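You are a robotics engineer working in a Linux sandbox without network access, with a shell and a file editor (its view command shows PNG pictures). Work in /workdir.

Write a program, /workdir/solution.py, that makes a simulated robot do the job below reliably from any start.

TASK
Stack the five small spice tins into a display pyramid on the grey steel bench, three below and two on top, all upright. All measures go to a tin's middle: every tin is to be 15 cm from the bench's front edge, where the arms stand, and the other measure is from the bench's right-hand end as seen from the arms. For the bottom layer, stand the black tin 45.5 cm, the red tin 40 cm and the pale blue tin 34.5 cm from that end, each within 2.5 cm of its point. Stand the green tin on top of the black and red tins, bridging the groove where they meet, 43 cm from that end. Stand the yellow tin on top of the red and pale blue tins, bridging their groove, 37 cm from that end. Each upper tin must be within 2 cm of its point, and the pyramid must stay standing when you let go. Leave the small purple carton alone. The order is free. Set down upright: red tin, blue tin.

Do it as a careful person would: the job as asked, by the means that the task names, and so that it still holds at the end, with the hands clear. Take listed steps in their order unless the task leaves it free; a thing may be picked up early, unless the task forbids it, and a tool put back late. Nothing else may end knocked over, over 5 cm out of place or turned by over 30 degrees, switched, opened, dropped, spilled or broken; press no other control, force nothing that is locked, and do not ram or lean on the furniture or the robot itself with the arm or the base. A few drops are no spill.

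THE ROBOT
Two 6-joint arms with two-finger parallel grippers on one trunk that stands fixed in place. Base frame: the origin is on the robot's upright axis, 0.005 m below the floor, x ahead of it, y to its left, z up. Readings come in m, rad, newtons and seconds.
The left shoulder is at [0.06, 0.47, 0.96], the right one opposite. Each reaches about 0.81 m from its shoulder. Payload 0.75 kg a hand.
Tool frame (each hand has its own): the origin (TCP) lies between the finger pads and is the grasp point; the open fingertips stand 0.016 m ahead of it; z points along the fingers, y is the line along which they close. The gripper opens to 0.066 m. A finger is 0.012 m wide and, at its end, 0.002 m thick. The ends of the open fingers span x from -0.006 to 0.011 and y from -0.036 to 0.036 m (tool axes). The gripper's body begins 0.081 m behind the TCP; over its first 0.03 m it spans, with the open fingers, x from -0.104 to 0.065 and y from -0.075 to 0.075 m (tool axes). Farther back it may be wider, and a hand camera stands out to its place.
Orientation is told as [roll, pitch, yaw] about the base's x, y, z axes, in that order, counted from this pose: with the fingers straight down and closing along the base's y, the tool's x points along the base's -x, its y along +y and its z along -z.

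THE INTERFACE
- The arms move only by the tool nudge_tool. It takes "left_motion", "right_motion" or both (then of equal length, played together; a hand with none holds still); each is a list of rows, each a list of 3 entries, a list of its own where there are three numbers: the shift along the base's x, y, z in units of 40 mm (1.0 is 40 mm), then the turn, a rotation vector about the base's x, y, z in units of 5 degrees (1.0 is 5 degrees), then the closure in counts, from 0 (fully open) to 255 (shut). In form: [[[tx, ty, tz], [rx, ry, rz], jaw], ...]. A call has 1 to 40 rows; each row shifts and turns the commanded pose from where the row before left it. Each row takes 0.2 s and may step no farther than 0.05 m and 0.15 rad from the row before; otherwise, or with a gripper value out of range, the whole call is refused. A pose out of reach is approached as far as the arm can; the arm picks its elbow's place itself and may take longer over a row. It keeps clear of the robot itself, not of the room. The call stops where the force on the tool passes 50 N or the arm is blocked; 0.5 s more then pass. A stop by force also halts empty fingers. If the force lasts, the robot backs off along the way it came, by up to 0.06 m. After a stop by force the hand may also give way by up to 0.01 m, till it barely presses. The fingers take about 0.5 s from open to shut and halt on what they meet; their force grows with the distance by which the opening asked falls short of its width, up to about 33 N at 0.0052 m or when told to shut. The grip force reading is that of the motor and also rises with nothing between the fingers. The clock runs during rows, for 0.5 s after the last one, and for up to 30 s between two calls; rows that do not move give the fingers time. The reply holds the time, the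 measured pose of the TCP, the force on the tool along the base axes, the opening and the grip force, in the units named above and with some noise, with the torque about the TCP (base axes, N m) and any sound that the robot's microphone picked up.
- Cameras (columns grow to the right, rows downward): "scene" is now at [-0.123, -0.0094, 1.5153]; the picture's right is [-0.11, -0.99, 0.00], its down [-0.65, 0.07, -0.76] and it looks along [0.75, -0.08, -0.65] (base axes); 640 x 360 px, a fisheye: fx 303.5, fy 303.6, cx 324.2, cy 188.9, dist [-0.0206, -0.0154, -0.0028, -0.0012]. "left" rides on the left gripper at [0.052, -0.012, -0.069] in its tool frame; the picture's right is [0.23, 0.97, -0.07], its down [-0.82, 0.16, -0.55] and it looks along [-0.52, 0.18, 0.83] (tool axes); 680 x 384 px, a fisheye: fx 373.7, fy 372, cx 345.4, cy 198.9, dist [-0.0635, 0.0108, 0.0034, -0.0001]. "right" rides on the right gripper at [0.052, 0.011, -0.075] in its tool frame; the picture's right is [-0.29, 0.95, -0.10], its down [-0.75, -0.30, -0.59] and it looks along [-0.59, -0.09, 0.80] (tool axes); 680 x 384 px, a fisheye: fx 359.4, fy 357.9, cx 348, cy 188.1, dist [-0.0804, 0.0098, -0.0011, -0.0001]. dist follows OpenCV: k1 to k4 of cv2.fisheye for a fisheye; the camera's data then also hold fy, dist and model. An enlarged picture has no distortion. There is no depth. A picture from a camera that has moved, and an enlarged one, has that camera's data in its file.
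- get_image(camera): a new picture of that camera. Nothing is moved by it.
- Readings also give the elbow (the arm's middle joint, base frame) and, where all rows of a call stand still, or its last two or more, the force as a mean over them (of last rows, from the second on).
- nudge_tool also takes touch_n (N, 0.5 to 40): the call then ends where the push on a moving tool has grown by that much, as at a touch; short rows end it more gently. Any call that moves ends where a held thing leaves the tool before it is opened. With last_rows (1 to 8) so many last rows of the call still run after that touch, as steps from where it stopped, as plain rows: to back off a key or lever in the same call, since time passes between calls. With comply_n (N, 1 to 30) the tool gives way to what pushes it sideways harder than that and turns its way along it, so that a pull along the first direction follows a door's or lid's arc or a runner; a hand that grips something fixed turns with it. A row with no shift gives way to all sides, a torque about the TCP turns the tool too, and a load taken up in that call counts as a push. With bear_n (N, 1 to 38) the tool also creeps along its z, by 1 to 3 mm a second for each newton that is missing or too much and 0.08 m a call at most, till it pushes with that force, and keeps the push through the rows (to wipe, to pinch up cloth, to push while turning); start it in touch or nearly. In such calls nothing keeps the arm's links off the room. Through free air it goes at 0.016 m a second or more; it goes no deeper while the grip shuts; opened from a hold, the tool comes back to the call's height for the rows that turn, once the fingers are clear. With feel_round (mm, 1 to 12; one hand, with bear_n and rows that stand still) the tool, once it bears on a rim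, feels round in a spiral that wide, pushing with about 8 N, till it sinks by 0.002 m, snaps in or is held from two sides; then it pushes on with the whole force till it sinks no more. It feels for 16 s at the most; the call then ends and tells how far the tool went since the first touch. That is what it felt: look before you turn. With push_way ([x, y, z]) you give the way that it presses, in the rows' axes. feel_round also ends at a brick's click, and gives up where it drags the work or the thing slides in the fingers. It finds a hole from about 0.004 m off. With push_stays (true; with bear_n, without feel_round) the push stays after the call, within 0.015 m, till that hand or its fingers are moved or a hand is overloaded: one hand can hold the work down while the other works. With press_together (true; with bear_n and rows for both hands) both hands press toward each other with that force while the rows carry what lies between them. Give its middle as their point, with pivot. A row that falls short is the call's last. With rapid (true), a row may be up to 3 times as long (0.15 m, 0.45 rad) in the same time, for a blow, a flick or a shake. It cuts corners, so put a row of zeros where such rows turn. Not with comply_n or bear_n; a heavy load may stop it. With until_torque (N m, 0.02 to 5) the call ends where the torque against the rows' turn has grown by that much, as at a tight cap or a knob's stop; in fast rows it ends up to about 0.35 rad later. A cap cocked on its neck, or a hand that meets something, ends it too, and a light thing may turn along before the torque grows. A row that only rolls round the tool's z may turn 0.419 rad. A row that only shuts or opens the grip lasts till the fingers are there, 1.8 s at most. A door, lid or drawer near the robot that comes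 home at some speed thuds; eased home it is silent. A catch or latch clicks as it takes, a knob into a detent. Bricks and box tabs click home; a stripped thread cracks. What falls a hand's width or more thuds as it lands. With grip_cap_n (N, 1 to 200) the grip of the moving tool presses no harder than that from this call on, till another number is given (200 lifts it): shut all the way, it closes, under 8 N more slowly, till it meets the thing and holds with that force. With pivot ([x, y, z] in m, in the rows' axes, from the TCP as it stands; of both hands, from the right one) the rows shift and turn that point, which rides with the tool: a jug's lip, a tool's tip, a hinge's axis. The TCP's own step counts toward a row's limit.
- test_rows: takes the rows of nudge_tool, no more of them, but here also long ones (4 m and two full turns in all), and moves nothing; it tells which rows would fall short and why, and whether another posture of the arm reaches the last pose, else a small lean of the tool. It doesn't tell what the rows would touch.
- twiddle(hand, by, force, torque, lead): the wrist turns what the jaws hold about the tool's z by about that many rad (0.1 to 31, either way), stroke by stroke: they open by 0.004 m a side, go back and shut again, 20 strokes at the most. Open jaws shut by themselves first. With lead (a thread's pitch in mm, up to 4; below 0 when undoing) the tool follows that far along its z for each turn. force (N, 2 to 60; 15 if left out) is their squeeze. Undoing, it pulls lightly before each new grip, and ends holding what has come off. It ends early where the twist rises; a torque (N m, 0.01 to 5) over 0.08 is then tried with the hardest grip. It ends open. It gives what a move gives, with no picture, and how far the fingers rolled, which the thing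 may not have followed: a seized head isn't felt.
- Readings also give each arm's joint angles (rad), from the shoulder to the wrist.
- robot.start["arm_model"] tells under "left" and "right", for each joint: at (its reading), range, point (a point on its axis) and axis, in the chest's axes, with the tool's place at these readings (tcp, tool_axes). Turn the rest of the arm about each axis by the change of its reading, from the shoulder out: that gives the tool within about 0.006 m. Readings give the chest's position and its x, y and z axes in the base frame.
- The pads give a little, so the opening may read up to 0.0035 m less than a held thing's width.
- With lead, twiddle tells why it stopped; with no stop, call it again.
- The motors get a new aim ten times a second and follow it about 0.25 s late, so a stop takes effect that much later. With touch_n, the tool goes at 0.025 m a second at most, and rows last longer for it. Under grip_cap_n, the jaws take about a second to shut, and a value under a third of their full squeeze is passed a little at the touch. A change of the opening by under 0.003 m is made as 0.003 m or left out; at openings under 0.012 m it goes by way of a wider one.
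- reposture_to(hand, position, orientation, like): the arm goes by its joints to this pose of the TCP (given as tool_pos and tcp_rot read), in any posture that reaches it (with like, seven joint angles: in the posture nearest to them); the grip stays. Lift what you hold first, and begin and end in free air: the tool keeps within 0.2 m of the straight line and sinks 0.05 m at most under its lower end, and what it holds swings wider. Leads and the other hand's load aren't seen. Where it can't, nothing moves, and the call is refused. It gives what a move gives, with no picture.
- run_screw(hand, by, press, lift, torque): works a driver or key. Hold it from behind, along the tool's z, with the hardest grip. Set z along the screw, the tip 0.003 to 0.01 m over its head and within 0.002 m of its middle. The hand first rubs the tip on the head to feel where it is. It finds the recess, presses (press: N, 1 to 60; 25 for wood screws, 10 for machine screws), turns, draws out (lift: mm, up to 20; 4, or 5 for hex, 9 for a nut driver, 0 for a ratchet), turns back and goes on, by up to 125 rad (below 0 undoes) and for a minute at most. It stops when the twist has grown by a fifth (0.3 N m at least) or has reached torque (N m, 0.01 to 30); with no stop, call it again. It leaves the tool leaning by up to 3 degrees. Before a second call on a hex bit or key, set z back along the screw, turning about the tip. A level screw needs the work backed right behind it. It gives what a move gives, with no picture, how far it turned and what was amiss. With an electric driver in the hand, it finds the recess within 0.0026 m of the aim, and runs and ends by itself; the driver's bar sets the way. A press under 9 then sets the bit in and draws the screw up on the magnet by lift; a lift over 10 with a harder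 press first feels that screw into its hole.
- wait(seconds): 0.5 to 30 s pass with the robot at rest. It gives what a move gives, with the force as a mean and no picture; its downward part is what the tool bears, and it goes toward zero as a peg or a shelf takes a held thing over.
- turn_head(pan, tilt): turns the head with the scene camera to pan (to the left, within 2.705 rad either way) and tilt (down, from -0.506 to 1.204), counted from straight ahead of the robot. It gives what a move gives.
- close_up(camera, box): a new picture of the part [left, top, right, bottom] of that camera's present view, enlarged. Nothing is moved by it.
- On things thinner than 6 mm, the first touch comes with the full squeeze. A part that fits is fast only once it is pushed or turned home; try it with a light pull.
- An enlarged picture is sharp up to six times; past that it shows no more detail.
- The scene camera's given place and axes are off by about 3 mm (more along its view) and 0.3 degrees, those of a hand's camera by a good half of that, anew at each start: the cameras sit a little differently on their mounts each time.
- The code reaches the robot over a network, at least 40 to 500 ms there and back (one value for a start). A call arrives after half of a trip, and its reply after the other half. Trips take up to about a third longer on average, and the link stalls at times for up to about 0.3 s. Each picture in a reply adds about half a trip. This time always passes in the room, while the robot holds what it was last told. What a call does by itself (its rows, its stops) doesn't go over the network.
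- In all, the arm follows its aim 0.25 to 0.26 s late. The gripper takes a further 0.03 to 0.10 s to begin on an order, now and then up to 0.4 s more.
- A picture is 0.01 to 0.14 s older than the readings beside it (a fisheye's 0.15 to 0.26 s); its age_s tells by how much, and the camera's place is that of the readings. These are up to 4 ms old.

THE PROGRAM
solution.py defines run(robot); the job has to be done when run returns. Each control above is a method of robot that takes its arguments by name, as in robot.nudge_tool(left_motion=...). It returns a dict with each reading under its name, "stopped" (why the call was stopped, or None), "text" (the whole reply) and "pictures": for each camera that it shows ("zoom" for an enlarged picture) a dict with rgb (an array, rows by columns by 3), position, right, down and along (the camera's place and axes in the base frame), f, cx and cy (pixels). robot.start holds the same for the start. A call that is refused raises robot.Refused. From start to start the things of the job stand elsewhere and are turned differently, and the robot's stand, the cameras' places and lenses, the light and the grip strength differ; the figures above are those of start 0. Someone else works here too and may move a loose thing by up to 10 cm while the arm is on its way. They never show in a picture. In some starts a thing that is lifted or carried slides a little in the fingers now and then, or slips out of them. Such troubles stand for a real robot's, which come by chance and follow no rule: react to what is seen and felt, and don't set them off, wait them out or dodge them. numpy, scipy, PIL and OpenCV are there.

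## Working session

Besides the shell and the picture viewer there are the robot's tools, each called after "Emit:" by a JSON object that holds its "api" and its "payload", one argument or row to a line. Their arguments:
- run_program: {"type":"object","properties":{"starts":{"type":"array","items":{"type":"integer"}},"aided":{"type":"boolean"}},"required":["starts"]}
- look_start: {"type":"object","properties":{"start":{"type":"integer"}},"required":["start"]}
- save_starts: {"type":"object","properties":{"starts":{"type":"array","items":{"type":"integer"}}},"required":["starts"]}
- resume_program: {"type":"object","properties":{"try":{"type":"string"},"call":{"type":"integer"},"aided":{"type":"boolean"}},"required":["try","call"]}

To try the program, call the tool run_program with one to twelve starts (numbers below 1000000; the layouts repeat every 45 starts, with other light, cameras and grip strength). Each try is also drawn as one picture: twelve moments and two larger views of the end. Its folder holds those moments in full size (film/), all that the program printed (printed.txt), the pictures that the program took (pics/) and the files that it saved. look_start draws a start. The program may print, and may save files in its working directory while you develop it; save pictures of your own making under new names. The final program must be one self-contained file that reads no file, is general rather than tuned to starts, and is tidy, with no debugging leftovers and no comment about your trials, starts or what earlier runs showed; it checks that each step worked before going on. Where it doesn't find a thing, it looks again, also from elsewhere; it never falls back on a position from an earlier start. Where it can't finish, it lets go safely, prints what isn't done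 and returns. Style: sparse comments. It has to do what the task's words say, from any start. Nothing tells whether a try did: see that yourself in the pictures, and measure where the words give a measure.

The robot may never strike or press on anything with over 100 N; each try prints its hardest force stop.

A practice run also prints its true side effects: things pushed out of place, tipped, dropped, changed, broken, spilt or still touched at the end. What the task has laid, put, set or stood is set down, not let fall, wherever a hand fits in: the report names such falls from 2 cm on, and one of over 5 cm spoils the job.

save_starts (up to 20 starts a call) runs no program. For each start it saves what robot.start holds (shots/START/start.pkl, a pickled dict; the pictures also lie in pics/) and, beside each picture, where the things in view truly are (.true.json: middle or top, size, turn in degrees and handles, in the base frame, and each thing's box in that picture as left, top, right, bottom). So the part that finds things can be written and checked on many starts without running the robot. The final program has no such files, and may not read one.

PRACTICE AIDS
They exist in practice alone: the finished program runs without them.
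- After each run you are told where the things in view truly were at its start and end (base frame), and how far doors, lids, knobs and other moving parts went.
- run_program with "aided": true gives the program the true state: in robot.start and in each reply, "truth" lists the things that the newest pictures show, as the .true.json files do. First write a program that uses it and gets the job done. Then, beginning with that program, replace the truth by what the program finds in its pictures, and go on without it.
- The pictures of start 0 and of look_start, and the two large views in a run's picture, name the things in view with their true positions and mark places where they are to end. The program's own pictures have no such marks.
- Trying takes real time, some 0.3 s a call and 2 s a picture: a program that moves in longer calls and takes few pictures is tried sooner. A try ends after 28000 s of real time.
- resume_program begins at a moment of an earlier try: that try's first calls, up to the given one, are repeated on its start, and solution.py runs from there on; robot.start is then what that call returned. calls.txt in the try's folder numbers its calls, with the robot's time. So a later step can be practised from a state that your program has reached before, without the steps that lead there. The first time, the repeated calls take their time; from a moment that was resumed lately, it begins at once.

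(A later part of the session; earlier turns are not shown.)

View /workdir/runs/004_start0/film.png

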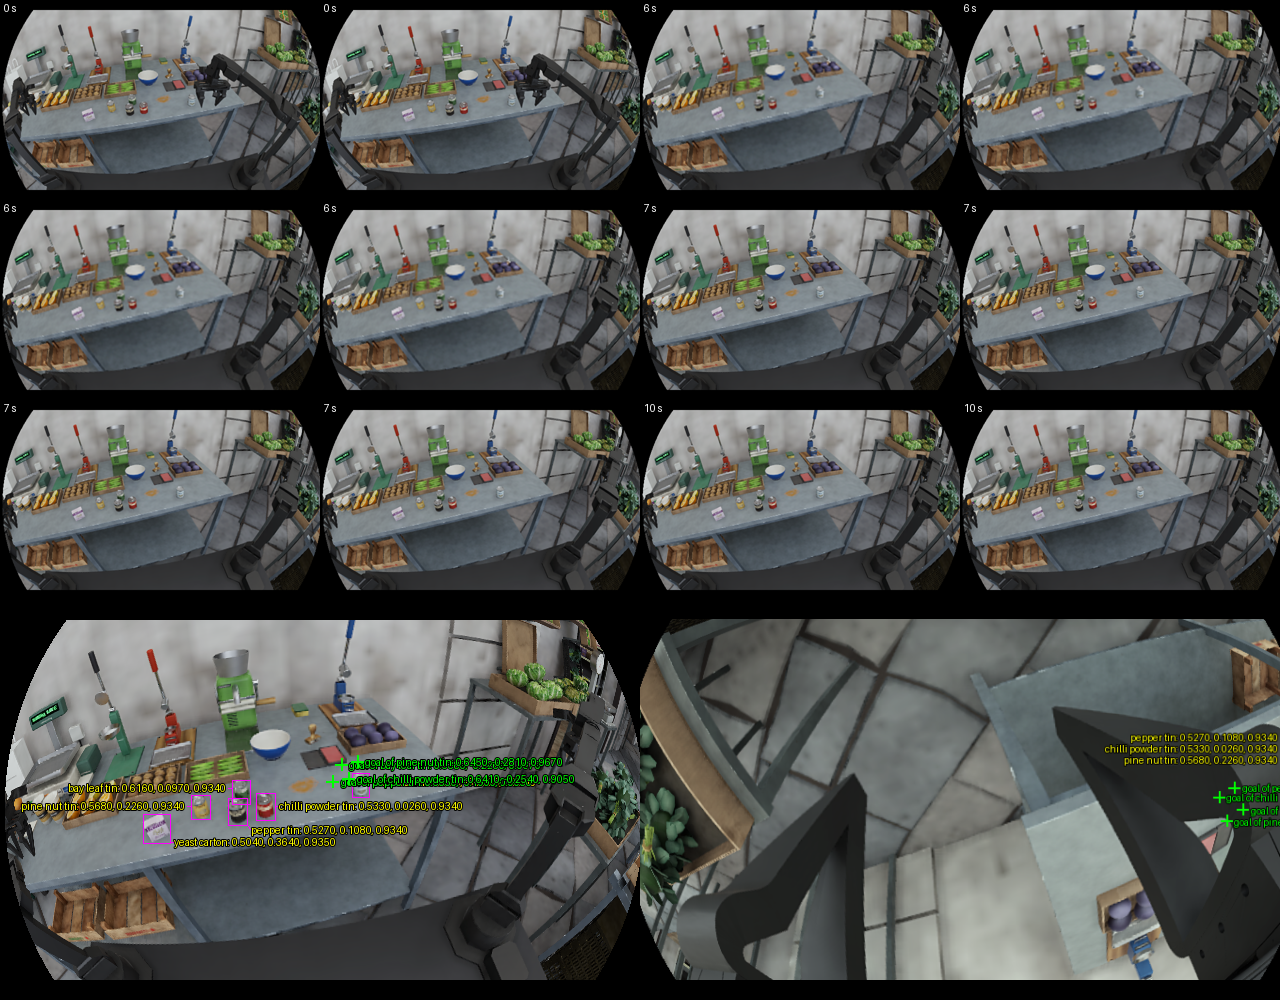

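```bash
cd /workdir; python3 -c "
import cv2,numpy as np
ims=[cv2.imread(f'runs/004_start0/pics/00{i}_zoom.png') for i in (5,6,7,8)]
cv2.imwrite('v/a.png',np.vstack([np.hstack(ims[:2]),np.hstack(ims[2:])]))
"
```

```text
(no output)
```

View /workdir/v/a.png

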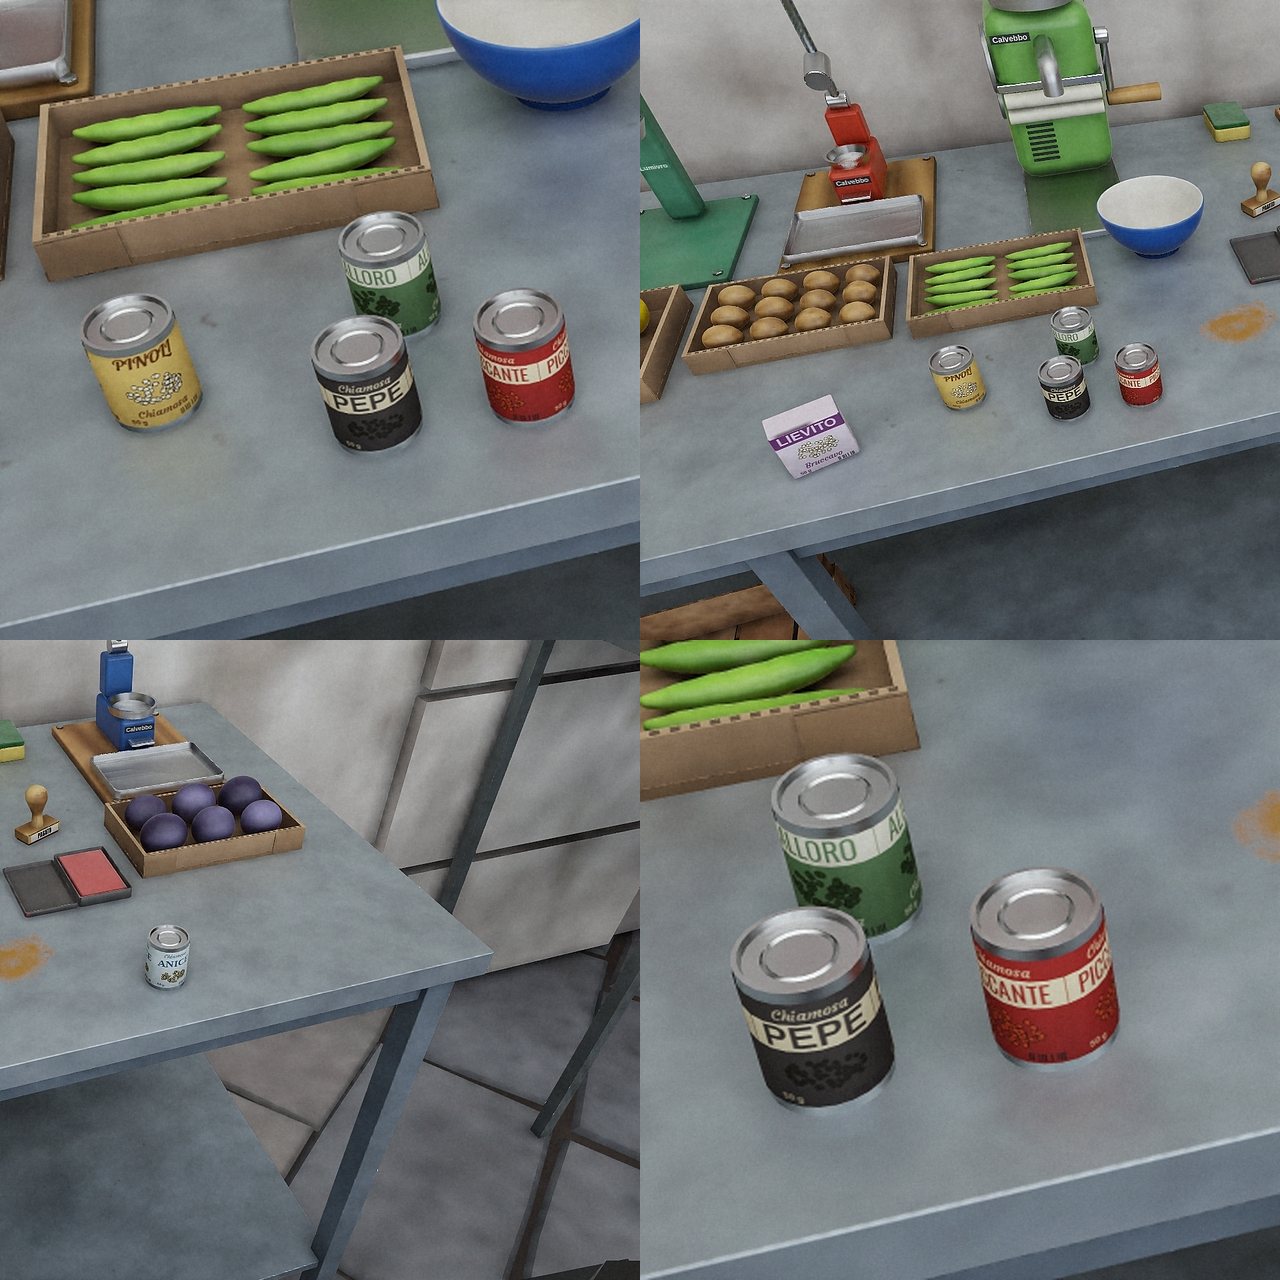

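```bash
cd /workdir; cat > solution.py <<'E'
import numpy as np, pickle, time
from scipy.spatial.transform import Rotation as Rot
R0 = np.diag([-1., 1, -1])
def tool(yaw, tilt):
    return Rot.from_euler('ZY', [yaw, -tilt]).as_matrix() @ R0

def run(robot):
    s = robot.start
    log = []
    st = dict(s)
    cmd = {h: (np.array(s[h + '_tool_pos']), Rot.from_euler('xyz', s[h + '_tcp_rot']).as_matrix() @ R0) for h in ('left', 'right')}
    def tin(n='chilli powder tin'):
        for t in st['truth']:
            if t['name'] == n: return t
    def move(h, p, R, jaw=0, v=0.03, extra=0, **kw):
        p0, Ra = cmd[h]
        d = np.array(p) - p0; w = Rot.from_matrix(R @ Ra.T).as_rotvec()
        n = int(max(1, np.ceil(np.linalg.norm(d) / v), np.ceil(np.linalg.norm(w) / 0.12)))
        rows = [[list(d / n / 0.04), list(np.degrees(w) / n / 5), jaw]] * n + [[[0,0,0],[0,0,0],jaw]]*extra
        r = robot.nudge_tool(**{h + '_motion': rows}, **kw)
        st.update(r); cmd[h] = (np.array(p, float), R)
        Rm = Rot.from_euler('xyz', r[h + '_tcp_rot']).as_matrix() @ R0
        print(r['t'], h, np.round(p, 4), 'err', np.round((r[h + '_tool_pos'] - np.array(p)) * 1000, 1), np.round(np.degrees(Rot.from_matrix(Rm @ R.T).as_rotvec()), 1), 'F', r[h + '_wrist_force'], 'gap', r[h + '_finger_gap'], r[h + '_grip_force'], r['stopped'], tin() and (tin()['centre'], tin()['tilt']))
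        log.append(dict(r))
        return r
    def pic(c):
        r = robot.get_image(camera=c); st.update(r); log.append(dict(st))
    def zoom(box):
        r = robot.close_up(camera='scene', box=box); st.update(r); log.append(dict(st))
    robot.turn_head(pan=-0.1, tilt=0.7)
    pic('scene')
    c = np.array(tin()['centre']) + [0, 0, 0.005]
    R = tool(0.8, 0.55)
    move('right', c - 0.14 * R[:, 2], R); pic('right')
    move('right', c - 0.14 * R[:, 2], R)
    move('right', c - 0.14 * R[:, 2], R)
    move('right', c - 0.09 * R[:, 2], R); pic('right')
    move('right', c - 0.06 * R[:, 2], R); pic('right'); zoom([250, 100, 370, 220])
    move('right', c, R, v=0.01); pic('right'); zoom([250, 100, 370, 220])
    move('right', c, R, 255); pic('right')
    move('right', c + [0, 0, 0.08], R, 255, v=0.015); pic('right'); zoom([250, 100, 370, 220])
    g = np.array([0.635, -0.199, c[2]])
    R = tool(1.0, 0.55)
    move('right', g + [0, 0, 0.08], R, 255, v=0.02); pic('right')
    move('right', g + [0, 0, 0.025], R, 255, v=0.01); pic('right'); zoom([300, 90, 420, 210])
    for dz in np.arange(0.021, -0.012, -0.003):
        move('right', g + [0, 0, dz], R, 255, extra=3)
    move('right', g + [0, 0, 0.03], R, 255, v=0.01)
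    r = move('right', g + [0, 0, -0.02], R, 255, v=0.003, touch_n=4)
    print(r['text'])
    p = cmd['right'][0]
    move('right', p, R, 255)
    move('right', p, R, 100); move('right', p, R, 60); move('right', p, R, 30); move('right', p, R, 0); pic('right')
    move('right', p - 0.08 * R[:, 2], R, 0); pic('right')
    for yaw, tilt in [(0, 0), (1.57, 0), (1.57, 1.57), (0.8, 0.8)]:
        move('right', [0.38, -0.05, 1.06], tool(yaw, tilt)); zoom([240, 90, 420, 240])
    pickle.dump(log, open('log.pkl', 'wb'))
E
```

```text
(no output)
```

Emit:
{"api": "run_program", "payload": {
  "starts": [0],
  "aided": true
}}

```text
start 0: the program ran to its end; ended at 74 s after 53 calls; force stops 0; side effects: none; picture: runs/005_start0/film.png
truly, at the start (base frame, m): pepper tin middle [0.527, 0.108, 0.934], turned -83.0 degrees; packing bench corner top [0.657, -0.383, 0.905], turned -83.0 degrees; chilli powder tin middle [0.533, 0.026, 0.934], turned -13.0 degrees; aniseed tin middle [0.573, -0.269, 0.934], turned -83.0 degrees; bay leaf tin middle [0.616, 0.097, 0.934], turned 5.0 degrees; pine nut tin middle [0.568, 0.226, 0.934], turned -66.0 degrees; orange half middle [0.666, 0.709, 0.933], turned 126.0 degrees; orange half middle [0.678, 0.627, 0.933], turned 134.0 degrees; orange half middle [0.654, 0.792, 0.933], turned 124.0 degrees; yeast carton middle [0.504, 0.364, 0.935], turned -65.0 degrees; citrus tray middle [0.708, 0.717, 0.922], turned -82.0 degrees; walnut middle [0.705, 0.514, 0.928], turned 21.0 degrees; paper cup middle [0.67, 0.909, 0.961], turned -83.0 degrees; lemon half middle [0.75, 0.721, 0.929], turned 124.0 degrees; orange half middle [0.739, 0.804, 0.933], turned 131.0 degrees; lemon half middle [0.762, 0.639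, 0.929], turned 129.0 degrees
truly, at the end (base frame, m): pepper tin middle [0.527, 0.108, 0.934], turned -83.0 degrees; chilli powder tin middle [0.637, -0.195, 0.934], turned -2.0 degrees; aniseed tin middle [0.572, -0.269, 0.934], turned -84.0 degrees; bay leaf tin middle [0.616, 0.097, 0.934], turned 5.0 degrees; pine nut tin middle [0.568, 0.226, 0.934], turned -66.0 degrees; orange half middle [0.666, 0.709, 0.933], turned 126.0 degrees; orange half middle [0.678, 0.627, 0.933], turned 134.0 degrees; orange half middle [0.654, 0.792, 0.933], turned 124.0 degrees; yeast carton middle [0.504, 0.364, 0.935], turned -65.0 degrees; citrus tray middle [0.708, 0.717, 0.922], turned -82.0 degrees; walnut middle [0.705, 0.514, 0.928], turned 21.0 degrees; paper cup middle [0.67, 0.909, 0.961], turned -83.0 degrees; lemon half middle [0.75, 0.721, 0.929], turned 124.0 degrees; pea pod middle [0.731, 0.138, 0.92], turned -86.0 degrees; lemon half middle [0.762, 0.639, 0.929], turned 129.0 degrees; orange half middle [0.739, 0.804, 0.933], turned 131.0 degrees
n the tool changed by as much as was asked; the commanded pose now lies on the row's line, as far along as the tool got ([0.636, -0.196, 0.935], 1)
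t: 48.5
left_tool_pos: [0.3692, 0.667, 1.1019]
left_tcp_rot: [-0.023, 0.031, -0.002]
left_wrist_force: [3.0, 1.1, 2.0]
left_ft_torque: [-0.04, 0.26, 0.04]
left_finger_gap: 0.066
left_grip_force: 0.0
left_joint angles: [-0.569, 0.061, 0.0, 1.358, 0.002, 1.763, -0.571]
left_elbow: [0.125, 0.5121, 1.2561]
right_tool_pos: [0.633, -0.199, 0.9344]
right_tcp_rot: [0.01, -0.576, 0.998]
right_wrist_force: [4.6, 1.7, 3.4]
right_ft_torque: [-0.67, 0.37, 0.01]
right_finger_gap: 0.0445
right_grip_force: 33.3
right_joint angles: [0.333, 0.75, 0.0, 0.944, 0.414, 1.021, -0.81]
right_elbow: [0.2941, -0.3892, 1.1391]
right joints allow a turn about the tool's z of: [3.84, -2.094]
chest position: [0.0001, 0.0, 0.96]
chest axes: [[1.0, 0.0, 0.0002], [0.0, 1.0, 0.0], [-0.0002, 0.0, 1.0]]
head pan, tilt: [-0.101, 0.7]
stopped in row 2 (right hand): the force on the tool changed by as much as was asked; the commanded pose now lies on the row's line, as far along as the tool got
49.6 right [ 0.635 -0.199  0.919] err [-2.   0.  15.4] [ 1.5 -0.4  0.2] F [3.7, 1.8, 4.5] gap 0.0445 33.0 None ([0.636, -0.196, 0.935], 1)
51.5 right [ 0.635 -0.199  0.919] err [-2.   0.  15.4] [ 1.5 -0.4  0.2] F [0.4, 0.8, 3.0] gap 0.0445 32.5 None ([0.636, -0.196, 0.935], 1)
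52.8 right [ 0.635 -0.199  0.919] err [-2.   0.1 15.5] [ 1.5 -0.4  0.1] F [4.4, 1.2, 3.6] gap 0.0504 0.0 None ([0.637, -0.195, 0.934], 0)
54.3 right [ 0.635 -0.199  0.919] err [-2.   0.2 15.6] [ 1.7 -0.4  0.2] F [4.3, 1.4, 2.8] gap 0.0585 0.0 None ([0.637, -0.195, 0.934], 0)
55.8 right [ 0.635 -0.199  0.919] err [-2.   0.2 15.7] [ 1.7 -0.4  0.2] F [3.7, 1.7, 3.5] gap 0.066 0.0 None ([0.637, -0.195, 0.934], 0)
57.9 right [ 0.6124 -0.2342  0.9872] err [2.8 2.8 3.6] [1.2 0.6 0.2] F [20.0, 7.0, 1.2] gap 0.066 0.0 None ([0.637, -0.195, 0.934], 0)
61.5 right [ 0.38 -0.05  1.06] err [ 19.4 -13.9  16.8] [ 0.6 -4.9  5.2] F [-8.5, -12.7, -5.4] gap 0.066 0.1 None ([0.637, -0.195, 0.934], 0)
65.6 right [ 0.38 -0.05  1.06] err [ 18.2 -13.7  10.2] [ 4.2  1.7 -4.7] F [-5.5, -4.2, -4.0] gap 0.066 0.0 None ([0.637, -0.195, 0.934], 0)
69.9 right [ 0.38 -0.05  1.06] err [ 17.5 -13.7  19.7] [4.5 4.5 0.6] F [0.8, 2.2, 4.6] gap 0.066 0.0 None ([0.637, -0.195, 0.934], 0)
73.2 right [ 0.38 -0.05  1.06] err [ 17.  -16.6  14.6] [ 6.  -0.6 -2.3] F [-7.6, -10.4, -4.9] gap 0.066 0.1 None ([0.637, -0.195, 0.934], 0)
```

```bash
cd /workdir; head -24 runs/005_start0/printed.txt | cut -c1-200; ls runs/005_start0/pics/*.png | xargs -n1 basename | tr '\n' ' '; cat > mont.py <<'E'
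import cv2,numpy as np,sys
def mont(ims,cols,out,scale=1.0):
    ims=[cv2.imread(i) if isinstance(i,str) else i for i in ims]
    h=max(i.shape[0] for i in ims); w=max(i.shape[1] for i in ims)
    rows=(len(ims)+cols-1)//cols
    M=np.zeros((rows*h,cols*w,3),np.uint8)
    for k,i in enumerate(ims):
        M[k//cols*h:k//cols*h+i.shape[0],k%cols*w:k%cols*w+i.shape[1]]=i
    if scale!=1: M=cv2.resize(M,None,fx=scale,fy=scale,interpolation=cv2.INTER_AREA)
    cv2.imwrite(out,M)
if __name__=='__main__':
    mont(sys.argv[4:],int(sys.argv[2]),sys.argv[1],float(sys.argv[3]))
E
python3 mont.py v/a.png 3 0.9 runs/005_start0/pics/0[0-9][1-9]_right.png runs/005_start0/pics/0[1-9]0_right.png; python3 mont.py v/b.png 4 0.75 runs/005_start0/pics/*zoom.png
```

```text
4.7 right [ 0.482  -0.0265  1.0584] err [-4.  -6.9 -3.7] [-0.3  1.  -0.3] F [-14.4, -15.5, -6.8] gap 0.066 0.1 None ([0.533, 0.026, 0.934], 0)
6.3 right [ 0.482  -0.0265  1.0584] err [-3.5 -5.7 -3.9] [-0.1  0.8 -0.2] F [-14.0, -15.8, -6.7] gap 0.066 0.1 None ([0.533, 0.026, 0.934], 0)
7.4 right [ 0.482  -0.0265  1.0584] err [-3.5 -5.7 -3.8] [-0.1  0.8 -0.2] F [-15.8, -16.9, -6.4] gap 0.066 0.1 None ([0.533, 0.026, 0.934], 0)
8.7 right [ 0.5002 -0.0077  1.0157] err [-4.6 -4.6 -4.8] [-0.2  0.8  0. ] F [-17.3, -17.5, -5.1] gap 0.066 0.1 None ([0.533, 0.026, 0.934], 0)
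10.3 right [0.5112 0.0035 0.9902] err [-4.6 -4.3 -5.2] [-0.2  0.8  0. ] F [-17.4, -18.1, -4.6] gap 0.066 0.1 None ([0.533, 0.026, 0.934], 0)
13.8 right [0.533 0.026 0.939] err [-3.4 -2.7 -5.1] [0.1 0.5 0.1] F [-22.2, -22.0, -4.3] gap 0.066 0.1 None ([0.533, 0.026, 0.934], 0)
16.7 right [0.533 0.026 0.939] err [-3.4 -2.2 -5.1] [0.3 0.7 0.2] F [-22.1, -22.9, -0.5] gap 0.0445 32.9 None ([0.533, 0.026, 0.934], 0)
18.8 right [0.533 0.026 1.019] err [ -3.1  -1.8 -51.1] [0.2 0.6 0.3] F [-8.2, -9.6, -0.6] gap 0.0445 32.6 None ([0.533, 0.026, 0.968], 0)
23.3 right [ 0.635 -0.199  1.019] err [ -6.3  -2.  -63.2] [-0.1  2.1  0.1] F [-13.3, -5.0, -6.4] gap 0.0445 32.7 None ([0.631, -0.198, 0.956], 1)
26.0 right [ 0.635 -0.199  0.964] err [ -2.4  -1.4 -30.2] [ 1.3 -0.3  0. ] F [13.7, 5.2, 18.6] gap 0.0445 33.1 None ([0.635, -0.197, 0.935], 1)
28.8 right [ 0.635 -0.199  0.96 ] err [ -2.   -1.2 -25.7] [ 1.5 -0.6 -0.1] F [10.4, 3.1, 21.0] gap 0.0445 33.4 None ([0.636, -0.197, 0.935], 1)
30.4 right [ 0.635 -0.199  0.957] err [ -1.5  -1.2 -22.2] [ 1.7 -0.9 -0.2] F [12.7, 2.6, 21.6] gap 0.0445 32.6 None ([0.636, -0.197, 0.936], 1)
32.1 right [ 0.635 -0.199  0.954] err [ -1.1  -0.9 -18.8] [ 1.8 -1.  -0.3] F [4.8, 1.6, 21.2] gap 0.0445 33.2 None ([0.636, -0.197, 0.936], 1)
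33.8 right [ 0.635 -0.199  0.951] err [ -0.3  -0.9 -15.5] [ 2.  -1.4 -0.5] F [11.7, 3.2, 26.0] gap 0.0445 32.9 None ([0.637, -0.197, 0.937], 2)
35.5 right [ 0.635 -0.199  0.948] err [  0.1  -0.7 -12.3] [ 2.1 -1.6 -0.5] F [11.8, 2.2, 27.0] gap 0.0445 33.1 None ([0.638, -0.196, 0.937], 2)
37.1 right [ 0.635 -0.199  0.945] err [ 0.6 -0.6 -8.9] [ 2.3 -1.8 -0.4] F [6.5, 1.3, 27.3] gap 0.0445 33.4 None ([0.638, -0.196, 0.937], 2)
38.8 right [ 0.635 -0.199  0.942] err [ 1.5  0.  -5.5] [ 2.5 -2.1 -0.6] F [14.0, 2.4, 31.5] gap 0.0445 33.1 None ([0.639, -0.196, 0.938], 3)
40.5 right [ 0.635 -0.199  0.939] err [ 2.   0.5 -1.9] [ 2.8 -2.5 -0.7] F [13.6, 3.7, 32.5] gap 0.0445 33.2 None ([0.64, -0.195, 0.939], 3)
42.2 right [ 0.635 -0.199  0.936] err [2.3 0.6 1.3] [ 2.9 -2.5 -0.7] F [12.0, 3.4, 34.1] gap 0.0445 33.3 None ([0.64, -0.195, 0.939], 3)
43.9 right [ 0.635 -0.199  0.933] err [2.8 0.4 4.7] [ 3.  -2.8 -0.8] F [15.6, 3.7, 37.0] gap 0.0445 33.0 None ([0.64, -0.195, 0.939], 4)
45.5 right [ 0.635 -0.199  0.93 ] err [3.4 0.8 8.3] [ 3.2 -3.2 -0.7] F [11.1, 2.6, 39.2] gap 0.0445 32.8 None ([0.641, -0.195, 0.94], 4)
47.2 right [ 0.635 -0.199  0.969] err [ -2.   -0.1 -34.6] [ 1.4 -0.4  0.2] F [-17.3, -5.3, 4.4] gap 0.0445 32.7 None ([0.636, -0.196, 0.935], 1)
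48.5 right [ 0.635 -0.199  0.919] err [-2.   0.  15.4] [ 1.5 -0.4  0.2] F [4.6, 1.7, 3.4] gap 0.0445 33.3 stopped in row 2 (right hand): the force on the tool changed by as much as was asked; the comm
t: 48.5
000_left.png 000_right.png 000_scene.png 002_scene.png 004_right.png 009_right.png 011_right.png 012_zoom.png 015_right.png 016_zoom.png 018_right.png 020_right.png 022_zoom.png 024_right.png 027_right.png 028_zoom.png 052_right.png 055_right.png 057_zoom.png 060_zoom.png 062_zoom.png 065_zoom.png 
```

View /workdir/v/a.png

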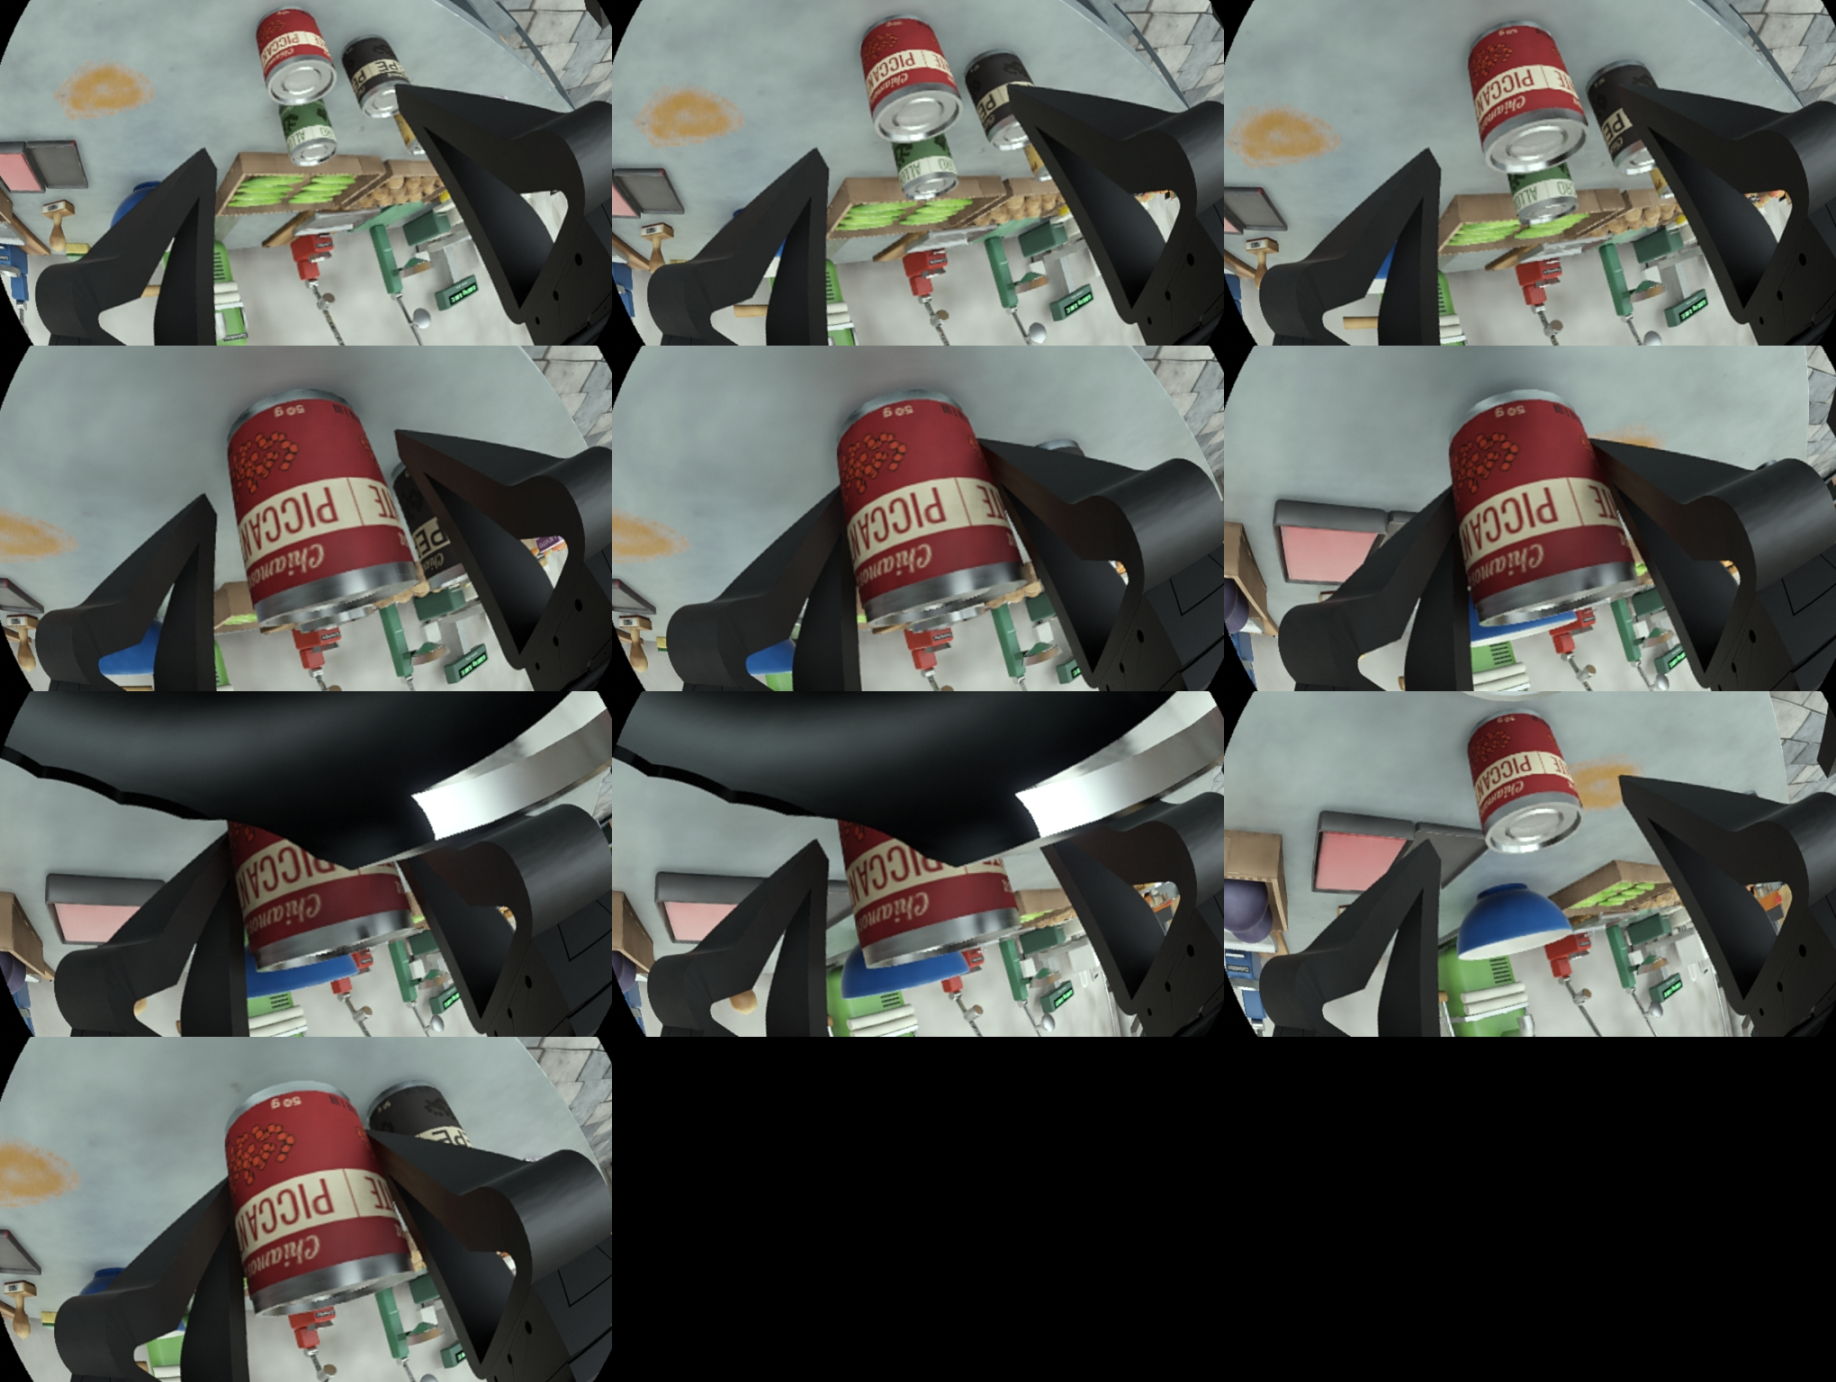

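View /workdir/v/b.png

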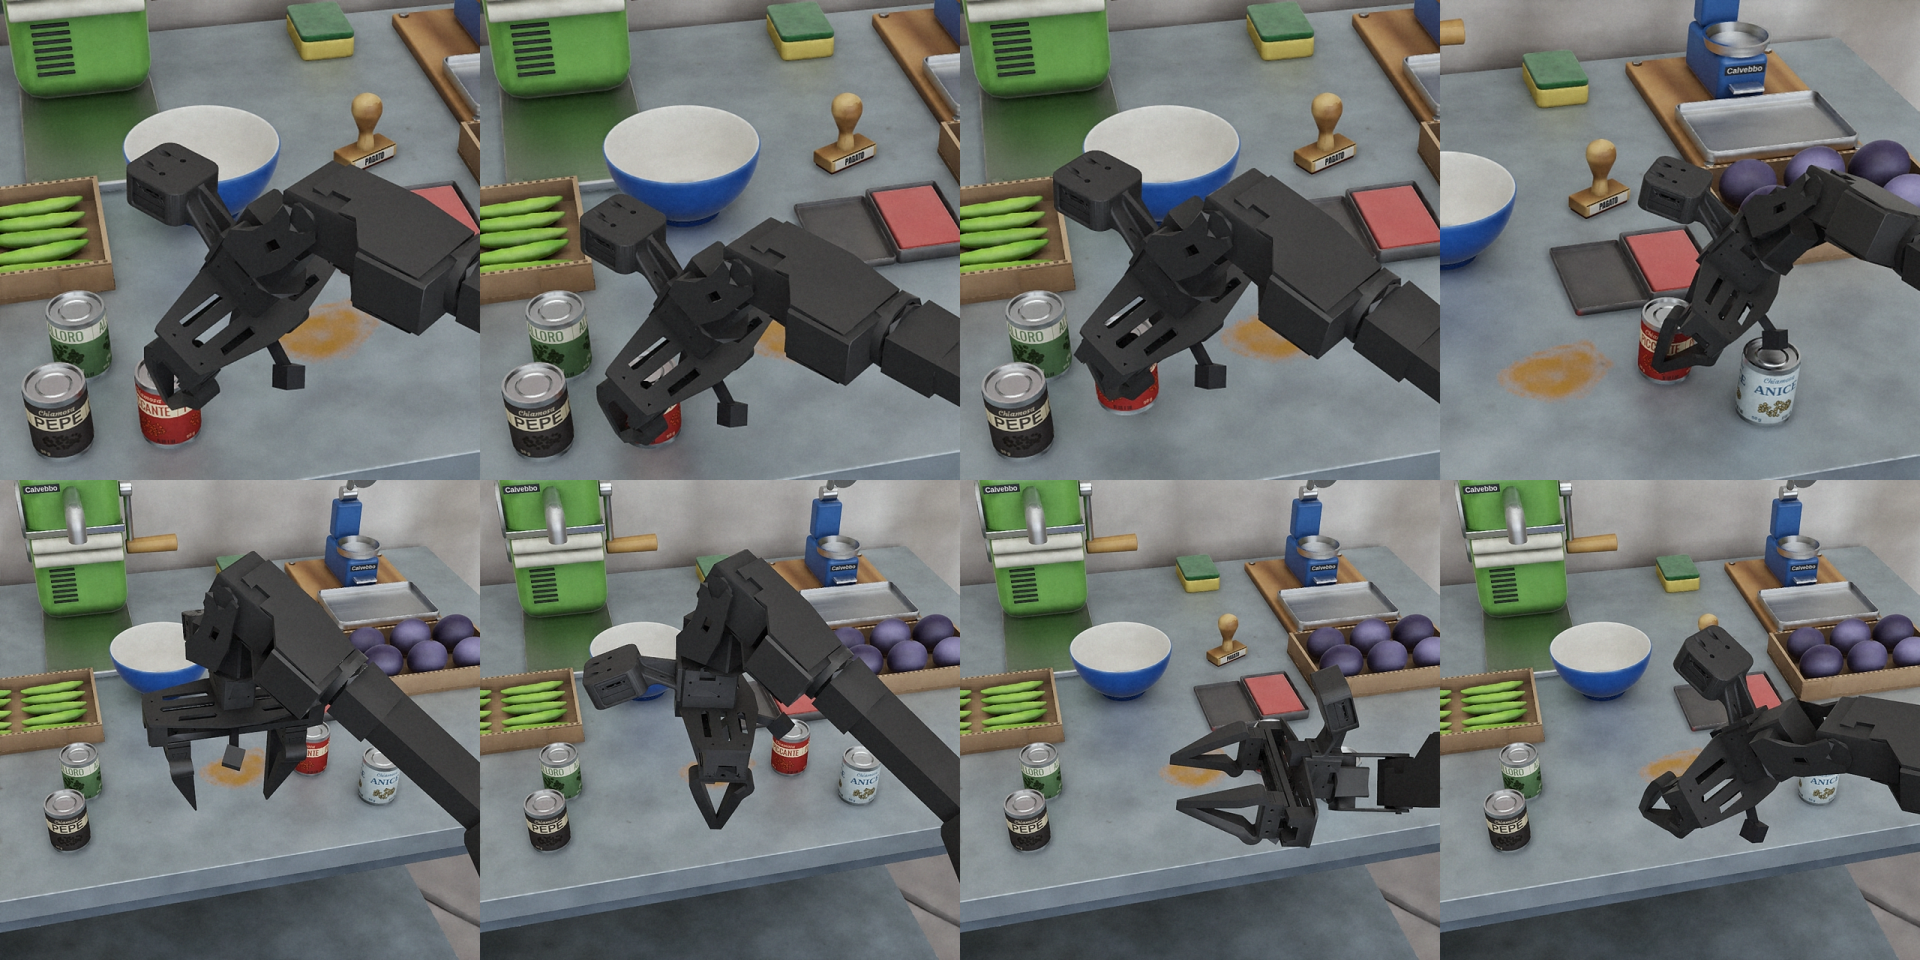

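```bash
cd /workdir; python3 -c "
import pickle,numpy as np
L=pickle.load(open('runs/005_start0/log.pkl','rb'))
last=None
for r in L:
    if r['t']==last: continue
    last=r['t']
    extra=[l for l in r['text'].split('\n') if not any(l.startswith(k) for k in ('t:','left','right_','right joints','chest','head'))]
    print(r['t'],r['right_tool_pos'],r['right_joint angles'],r['right_wrist_force'],r['right_ft_torque'],extra)
"
```

```text
0.0 [0.3296, -0.2587, 1.1156] [0.667, -0.035, 0.0, 1.426, -0.002, 1.761, 0.663] [-1.3, -0.1, 0.3] [0.03, -0.03, 0.02] ['taken']
4.7 [0.478, -0.0334, 1.0547] [0.806, 0.539, 0.0, 0.899, 0.002, 1.169, 0.014] [-14.4, -15.5, -6.8] [-0.37, 0.2, -0.03] []
6.3 [0.4785, -0.0322, 1.0545] [0.806, 0.541, 0.0, 0.897, 0.002, 1.164, 0.012] [-14.0, -15.8, -6.7] [-0.4, 0.25, -0.06] []
7.4 [0.4785, -0.0322, 1.0546] [0.806, 0.541, 0.0, 0.897, 0.002, 1.164, 0.012] [-15.8, -16.9, -6.4] [-0.4, 0.22, -0.09] []
8.7 [0.4956, -0.0123, 1.0109] [0.81, 0.656, 0.0, 0.843, 0.002, 1.105, 0.01] [-17.3, -17.5, -5.1] [-0.36, 0.27, -0.01] []
10.3 [0.5066, -0.0008, 0.985] [0.81, 0.738, 0.0, 0.782, 0.002, 1.084, 0.01] [-17.4, -18.1, -4.6] [-0.4, 0.27, -0.02] []
13.8 [0.5296, 0.0233, 0.9339] [0.81, 0.944, 0.0, 0.571, 0.003, 1.082, 0.007] [-22.2, -22.0, -4.3] [0.21, -0.33, -0.07] []
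16.7 [0.5296, 0.0238, 0.9339] [0.808, 0.949, 0.0, 0.56, 0.007, 1.089, 0.007] [-22.1, -22.9, -0.5] [0.24, -0.37, -0.05] []
18.8 [0.5299, 0.0242, 0.9679] [0.808, 1.04, 0.0, 0.269, 0.007, 1.29, 0.005] [-8.2, -9.6, -0.6] [0.35, -0.19, 0.01] ['right hand out of reach, approached as far as the arm can: row 3 (row 3: the arm is stretched; short by 0.004 m and 0.0 rad)']
23.3 [0.6287, -0.201, 0.9558] [0.337, 0.759, 0.0, 0.841, 0.372, 1.154, -0.744] [-13.3, -5.0, -6.4] [-0.01, -0.37, -0.19] []
26.0 [0.6326, -0.2004, 0.9338] [0.332, 0.749, 0.0, 0.948, 0.412, 1.023, -0.808] [13.7, 5.2, 18.6] [-1.28, 1.11, 0.03] []
28.8 [0.633, -0.2002, 0.9343] [0.332, 0.745, 0.0, 0.955, 0.415, 1.012, -0.81] [10.4, 3.1, 21.0] [-1.35, 1.2, 0.02] []
30.4 [0.6335, -0.2002, 0.9348] [0.332, 0.742, 0.0, 0.962, 0.417, 1.004, -0.813] [12.7, 2.6, 21.6] [-1.47, 1.29, 0.03] []
32.1 [0.6339, -0.1999, 0.9352] [0.332, 0.742, 0.0, 0.962, 0.419, 1.0, -0.813] [4.8, 1.6, 21.2] [-1.43, 1.28, -0.01] []
33.8 [0.6347, -0.1999, 0.9355] [0.332, 0.738, 0.0, 0.967, 0.421, 0.991, -0.815] [11.7, 3.2, 26.0] [-1.68, 1.48, -0.01] []
35.5 [0.6351, -0.1997, 0.9357] [0.332, 0.738, 0.0, 0.969, 0.422, 0.988, -0.817] [11.8, 2.2, 27.0] [-1.81, 1.58, 0.0] []
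37.1 [0.6356, -0.1996, 0.9361] [0.332, 0.737, 0.0, 0.972, 0.426, 0.979, -0.82] [6.5, 1.3, 27.3] [-1.84, 1.67, -0.06] []
38.8 [0.6365, -0.199, 0.9365] [0.332, 0.737, 0.0, 0.974, 0.428, 0.972, -0.822] [14.0, 2.4, 31.5] [-2.01, 1.82, -0.08] []
40.5 [0.637, -0.1985, 0.9371] [0.332, 0.733, 0.0, 0.981, 0.435, 0.962, -0.829] [13.6, 3.7, 32.5] [-2.13, 1.88, -0.16] []
42.2 [0.6373, -0.1984, 0.9373] [0.332, 0.733, 0.0, 0.981, 0.436, 0.96, -0.829] [12.0, 3.4, 34.1] [-2.2, 1.86, -0.18] []
43.9 [0.6378, -0.1986, 0.9377] [0.332, 0.731, 0.0, 0.986, 0.438, 0.953, -0.831] [15.6, 3.7, 37.0] [-2.33, 2.15, -0.12] []
45.5 [0.6384, -0.1982, 0.9383] [0.33, 0.728, 0.0, 0.991, 0.442, 0.941, -0.836] [11.1, 2.6, 39.2] [-2.65, 2.24, -0.2] []
47.2 [0.633, -0.1991, 0.9344] [0.333, 0.749, 0.0, 0.946, 0.412, 1.021, -0.81] [-17.3, -5.3, 4.4] [-0.41, 0.21, -0.1] []
48.5 [0.633, -0.199, 0.9344] [0.333, 0.75, 0.0, 0.944, 0.414, 1.021, -0.81] [4.6, 1.7, 3.4] [-0.67, 0.37, 0.01] ["stopped in row 2 (right hand): the force on the tool changed by as much as was asked; the commanded pose now lies on the row's line, as far along as the tool got"]
49.6 [0.633, -0.199, 0.9344] [0.333, 0.75, 0.0, 0.944, 0.414, 1.021, -0.81] [3.7, 1.8, 4.5] [-0.63, 0.39, 0.01] []
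51.5 [0.633, -0.199, 0.9344] [0.333, 0.75, 0.0, 0.944, 0.414, 1.021, -0.81] [0.4, 0.8, 3.0] [-0.56, 0.25, -0.04] []
52.8 [0.633, -0.1989, 0.9345] [0.333, 0.75, 0.0, 0.944, 0.415, 1.021, -0.81] [4.4, 1.2, 3.6] [-0.56, 0.37, 0.05] []
54.3 [0.633, -0.1988, 0.9346] [0.333, 0.75, 0.0, 0.944, 0.415, 1.021, -0.81] [4.3, 1.4, 2.8] [-0.52, 0.42, 0.06] []
55.8 [0.633, -0.1988, 0.9347] [0.333, 0.75, 0.0, 0.944, 0.417, 1.021, -0.81] [3.7, 1.7, 3.5] [-0.48, 0.36, 0.06] []
57.9 [0.6152, -0.2314, 0.9908] [0.286, 0.616, 0.0, 0.99, 0.412, 1.138, -0.81] [20.0, 7.0, 1.2] [0.24, -0.3, -0.2] []
61.5 [0.3994, -0.0639, 1.0768] [0.895, 0.778, 0.0, 0.293, -0.063, 2.005, 0.775] [-8.5, -12.7, -5.4] [0.4, -0.17, 0.1] ['right hand out of reach, approached as far as the arm can: row 11 (row 11: the arm is stretched; short by 0.025 m and 0.105 rad)']
65.6 [0.3982, -0.0637, 1.0702] [0.852, 0.806, 0.0, 0.26, 0.075, 2.035, -0.602] [-5.5, -4.2, -4.0] [0.22, -0.31, -0.13] ['right hand out of reach, approached as far as the arm can: row 13 (row 13: the arm is stretched; short by 0.002 m and 0.052 rad)']
69.9 [0.3975, -0.0637, 1.0797] [0.548, 0.302, 0.0, 1.847, 1.955, 1.173, -2.173] [0.8, 2.2, 4.6] [-0.32, 0.02, -0.21] []
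73.2 [0.397, -0.0666, 1.0746] [0.897, 0.058, 0.0, 1.695, -0.127, 0.511, 0.248] [-7.6, -10.4, -4.9] [0.3, -0.11, 0.05] []
```

```bash
cd /workdir; cat > solution.py <<'E'
import numpy as np, pickle, time, cv2
from scipy.spatial.transform import Rotation as Rot
R0 = np.diag([-1., 1, -1])
def tool(yaw, tilt):
    return Rot.from_euler('ZY', [yaw, -tilt]).as_matrix() @ R0
def project(c, P):
    q = (np.asarray(P) - c['position']) @ np.array([c['right'], c['down'], c['along']]).T
    rho = np.hypot(q[..., 0], q[..., 1]); th = np.arctan2(rho, q[..., 2]); k = c['dist']
    d = th * (1 + k[0]*th**2 + k[1]*th**4 + k[2]*th**6 + k[3]*th**8) / rho
    return np.stack([c['cx'] + c['f'] * d * q[..., 0], c['cy'] + c['fy'] * d * q[..., 1]], -1)
SH = dict(left=np.array([.06, .47, .96]), right=np.array([.06, -.47, .96]))
def run(robot):
    s = robot.start
    rng = np.random.default_rng(int(s['left_tool_pos'][0] * 1e4))
    log = []
    st = dict(s)
    T = {}
    cmd = {h: (np.array(s[h + '_tool_pos']), Rot.from_euler('xyz', s[h + '_tcp_rot']).as_matrix() @ R0) for h in ('left', 'right')}
    def move(h, p, R):
        p0, Ra = cmd[h]; p = np.array(p, float)
        w = Rot.from_matrix(R @ Ra.T).as_rotvec()
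        n = int(max(1, np.ceil(np.linalg.norm(p - p0) / 0.025), np.ceil(np.linalg.norm(w) / 0.1)))
        w0 = p0 - 0.2 * Ra[:, 2]; w1 = p - 0.2 * R[:, 2]
        P = []
        for t in np.linspace(0, 1, n + 1):
            q = w0 + t * (w1 - w0) + 0.2 * (Rot.from_rotvec(w * t).as_matrix() @ Ra)[:, 2]
            q[2] = p0[2] + t * (p[2] - p0[2]); P.append(q)
        rows = [[list(d / 0.04), list(np.degrees(w) / n / 5), 0] for d in np.diff(P, axis=0)] + [[[0,0,0],[0,0,0],0]] * 2
        r = robot.nudge_tool(**{h + '_motion': rows})
        st.update(r); cmd[h] = (p, R)
        extra = [l for l in r['text'].split('\n') if 'reach' in l or 'stopped' in l]
        if extra:
            print(extra); cmd[h] = (np.array(r[h + '_tool_pos']), Rot.from_euler('xyz', r[h + '_tcp_rot']).as_matrix() @ R0)
    def keep(r, tag):
        for t in r['truth']: T[t['name']] = t
        c, p = list(r['pictures'].items())[0]
        log.append(dict(tag=tag, cam=c, pic=p, cmd=dict(cmd), read={k: v for k, v in st.items() if k.startswith(('left_', 'right_'))}))
        return p
    move('left', [0.26, 0.62, 1.12], tool(0.6, 0.3))
    move('right', [0.22, -0.70, 1.12], tool(-0.9, 0.3))
    robot.turn_head(pan=-0.1, tilt=0.72)
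    c = keep(robot.get_image(camera='scene'), 'wide')
    for y0, y1 in [(-0.72, -0.3), (-0.42, 0.1), (0.02, 0.56)]:
        u = project(c, [[x, y, z] for x in (0.36, 0.7) for y in (y0, y1) for z in (0.9, 0.96)])
        box = np.r_[u.min(0), u.max(0)].round().astype(int).tolist()
        keep(robot.close_up(camera='scene', box=box), 'zoom')
    for h, names in [('right', ['aniseed tin'] * 4 + ['chilli powder tin'] * 3), ('left', ['pine nut tin', 'pine nut tin', 'pepper tin', 'pepper tin', 'bay leaf tin', 'bay leaf tin'])]:
        sg = 1 if h == 'left' else -1
        move(h, [0.34, sg * 0.45, 1.12], tool(0, 0.3))
        for n in names:
            g = np.array(T[n]['centre']) + [0, 0, 0.012]
            az = np.arctan2(*(g - SH[h])[1::-1])
            for k in range(200):
                R = tool(az + rng.uniform(-0.7, 0.7), rng.uniform(0.05, 0.8))
                p = g - (rng.uniform(0.065, 0.085) / -R[2, 2]) * R[:, 2]
                if np.linalg.norm(p + [0, 0, 0.03] - 0.2 * R[:, 2] - SH[h]) < 0.595: break
            else: continue
            move(h, p + [0, 0, 0.03], R); move(h, p, R)
            keep(robot.get_image(camera=h), n)
            move(h, p + [0, 0, 0.03], R)
        move(h, [0.34, sg * 0.45, 1.12], tool(0, 0.3))
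    pickle.dump((log, T), open('log.pkl', 'wb'))
E
```

```text
(no output)
```

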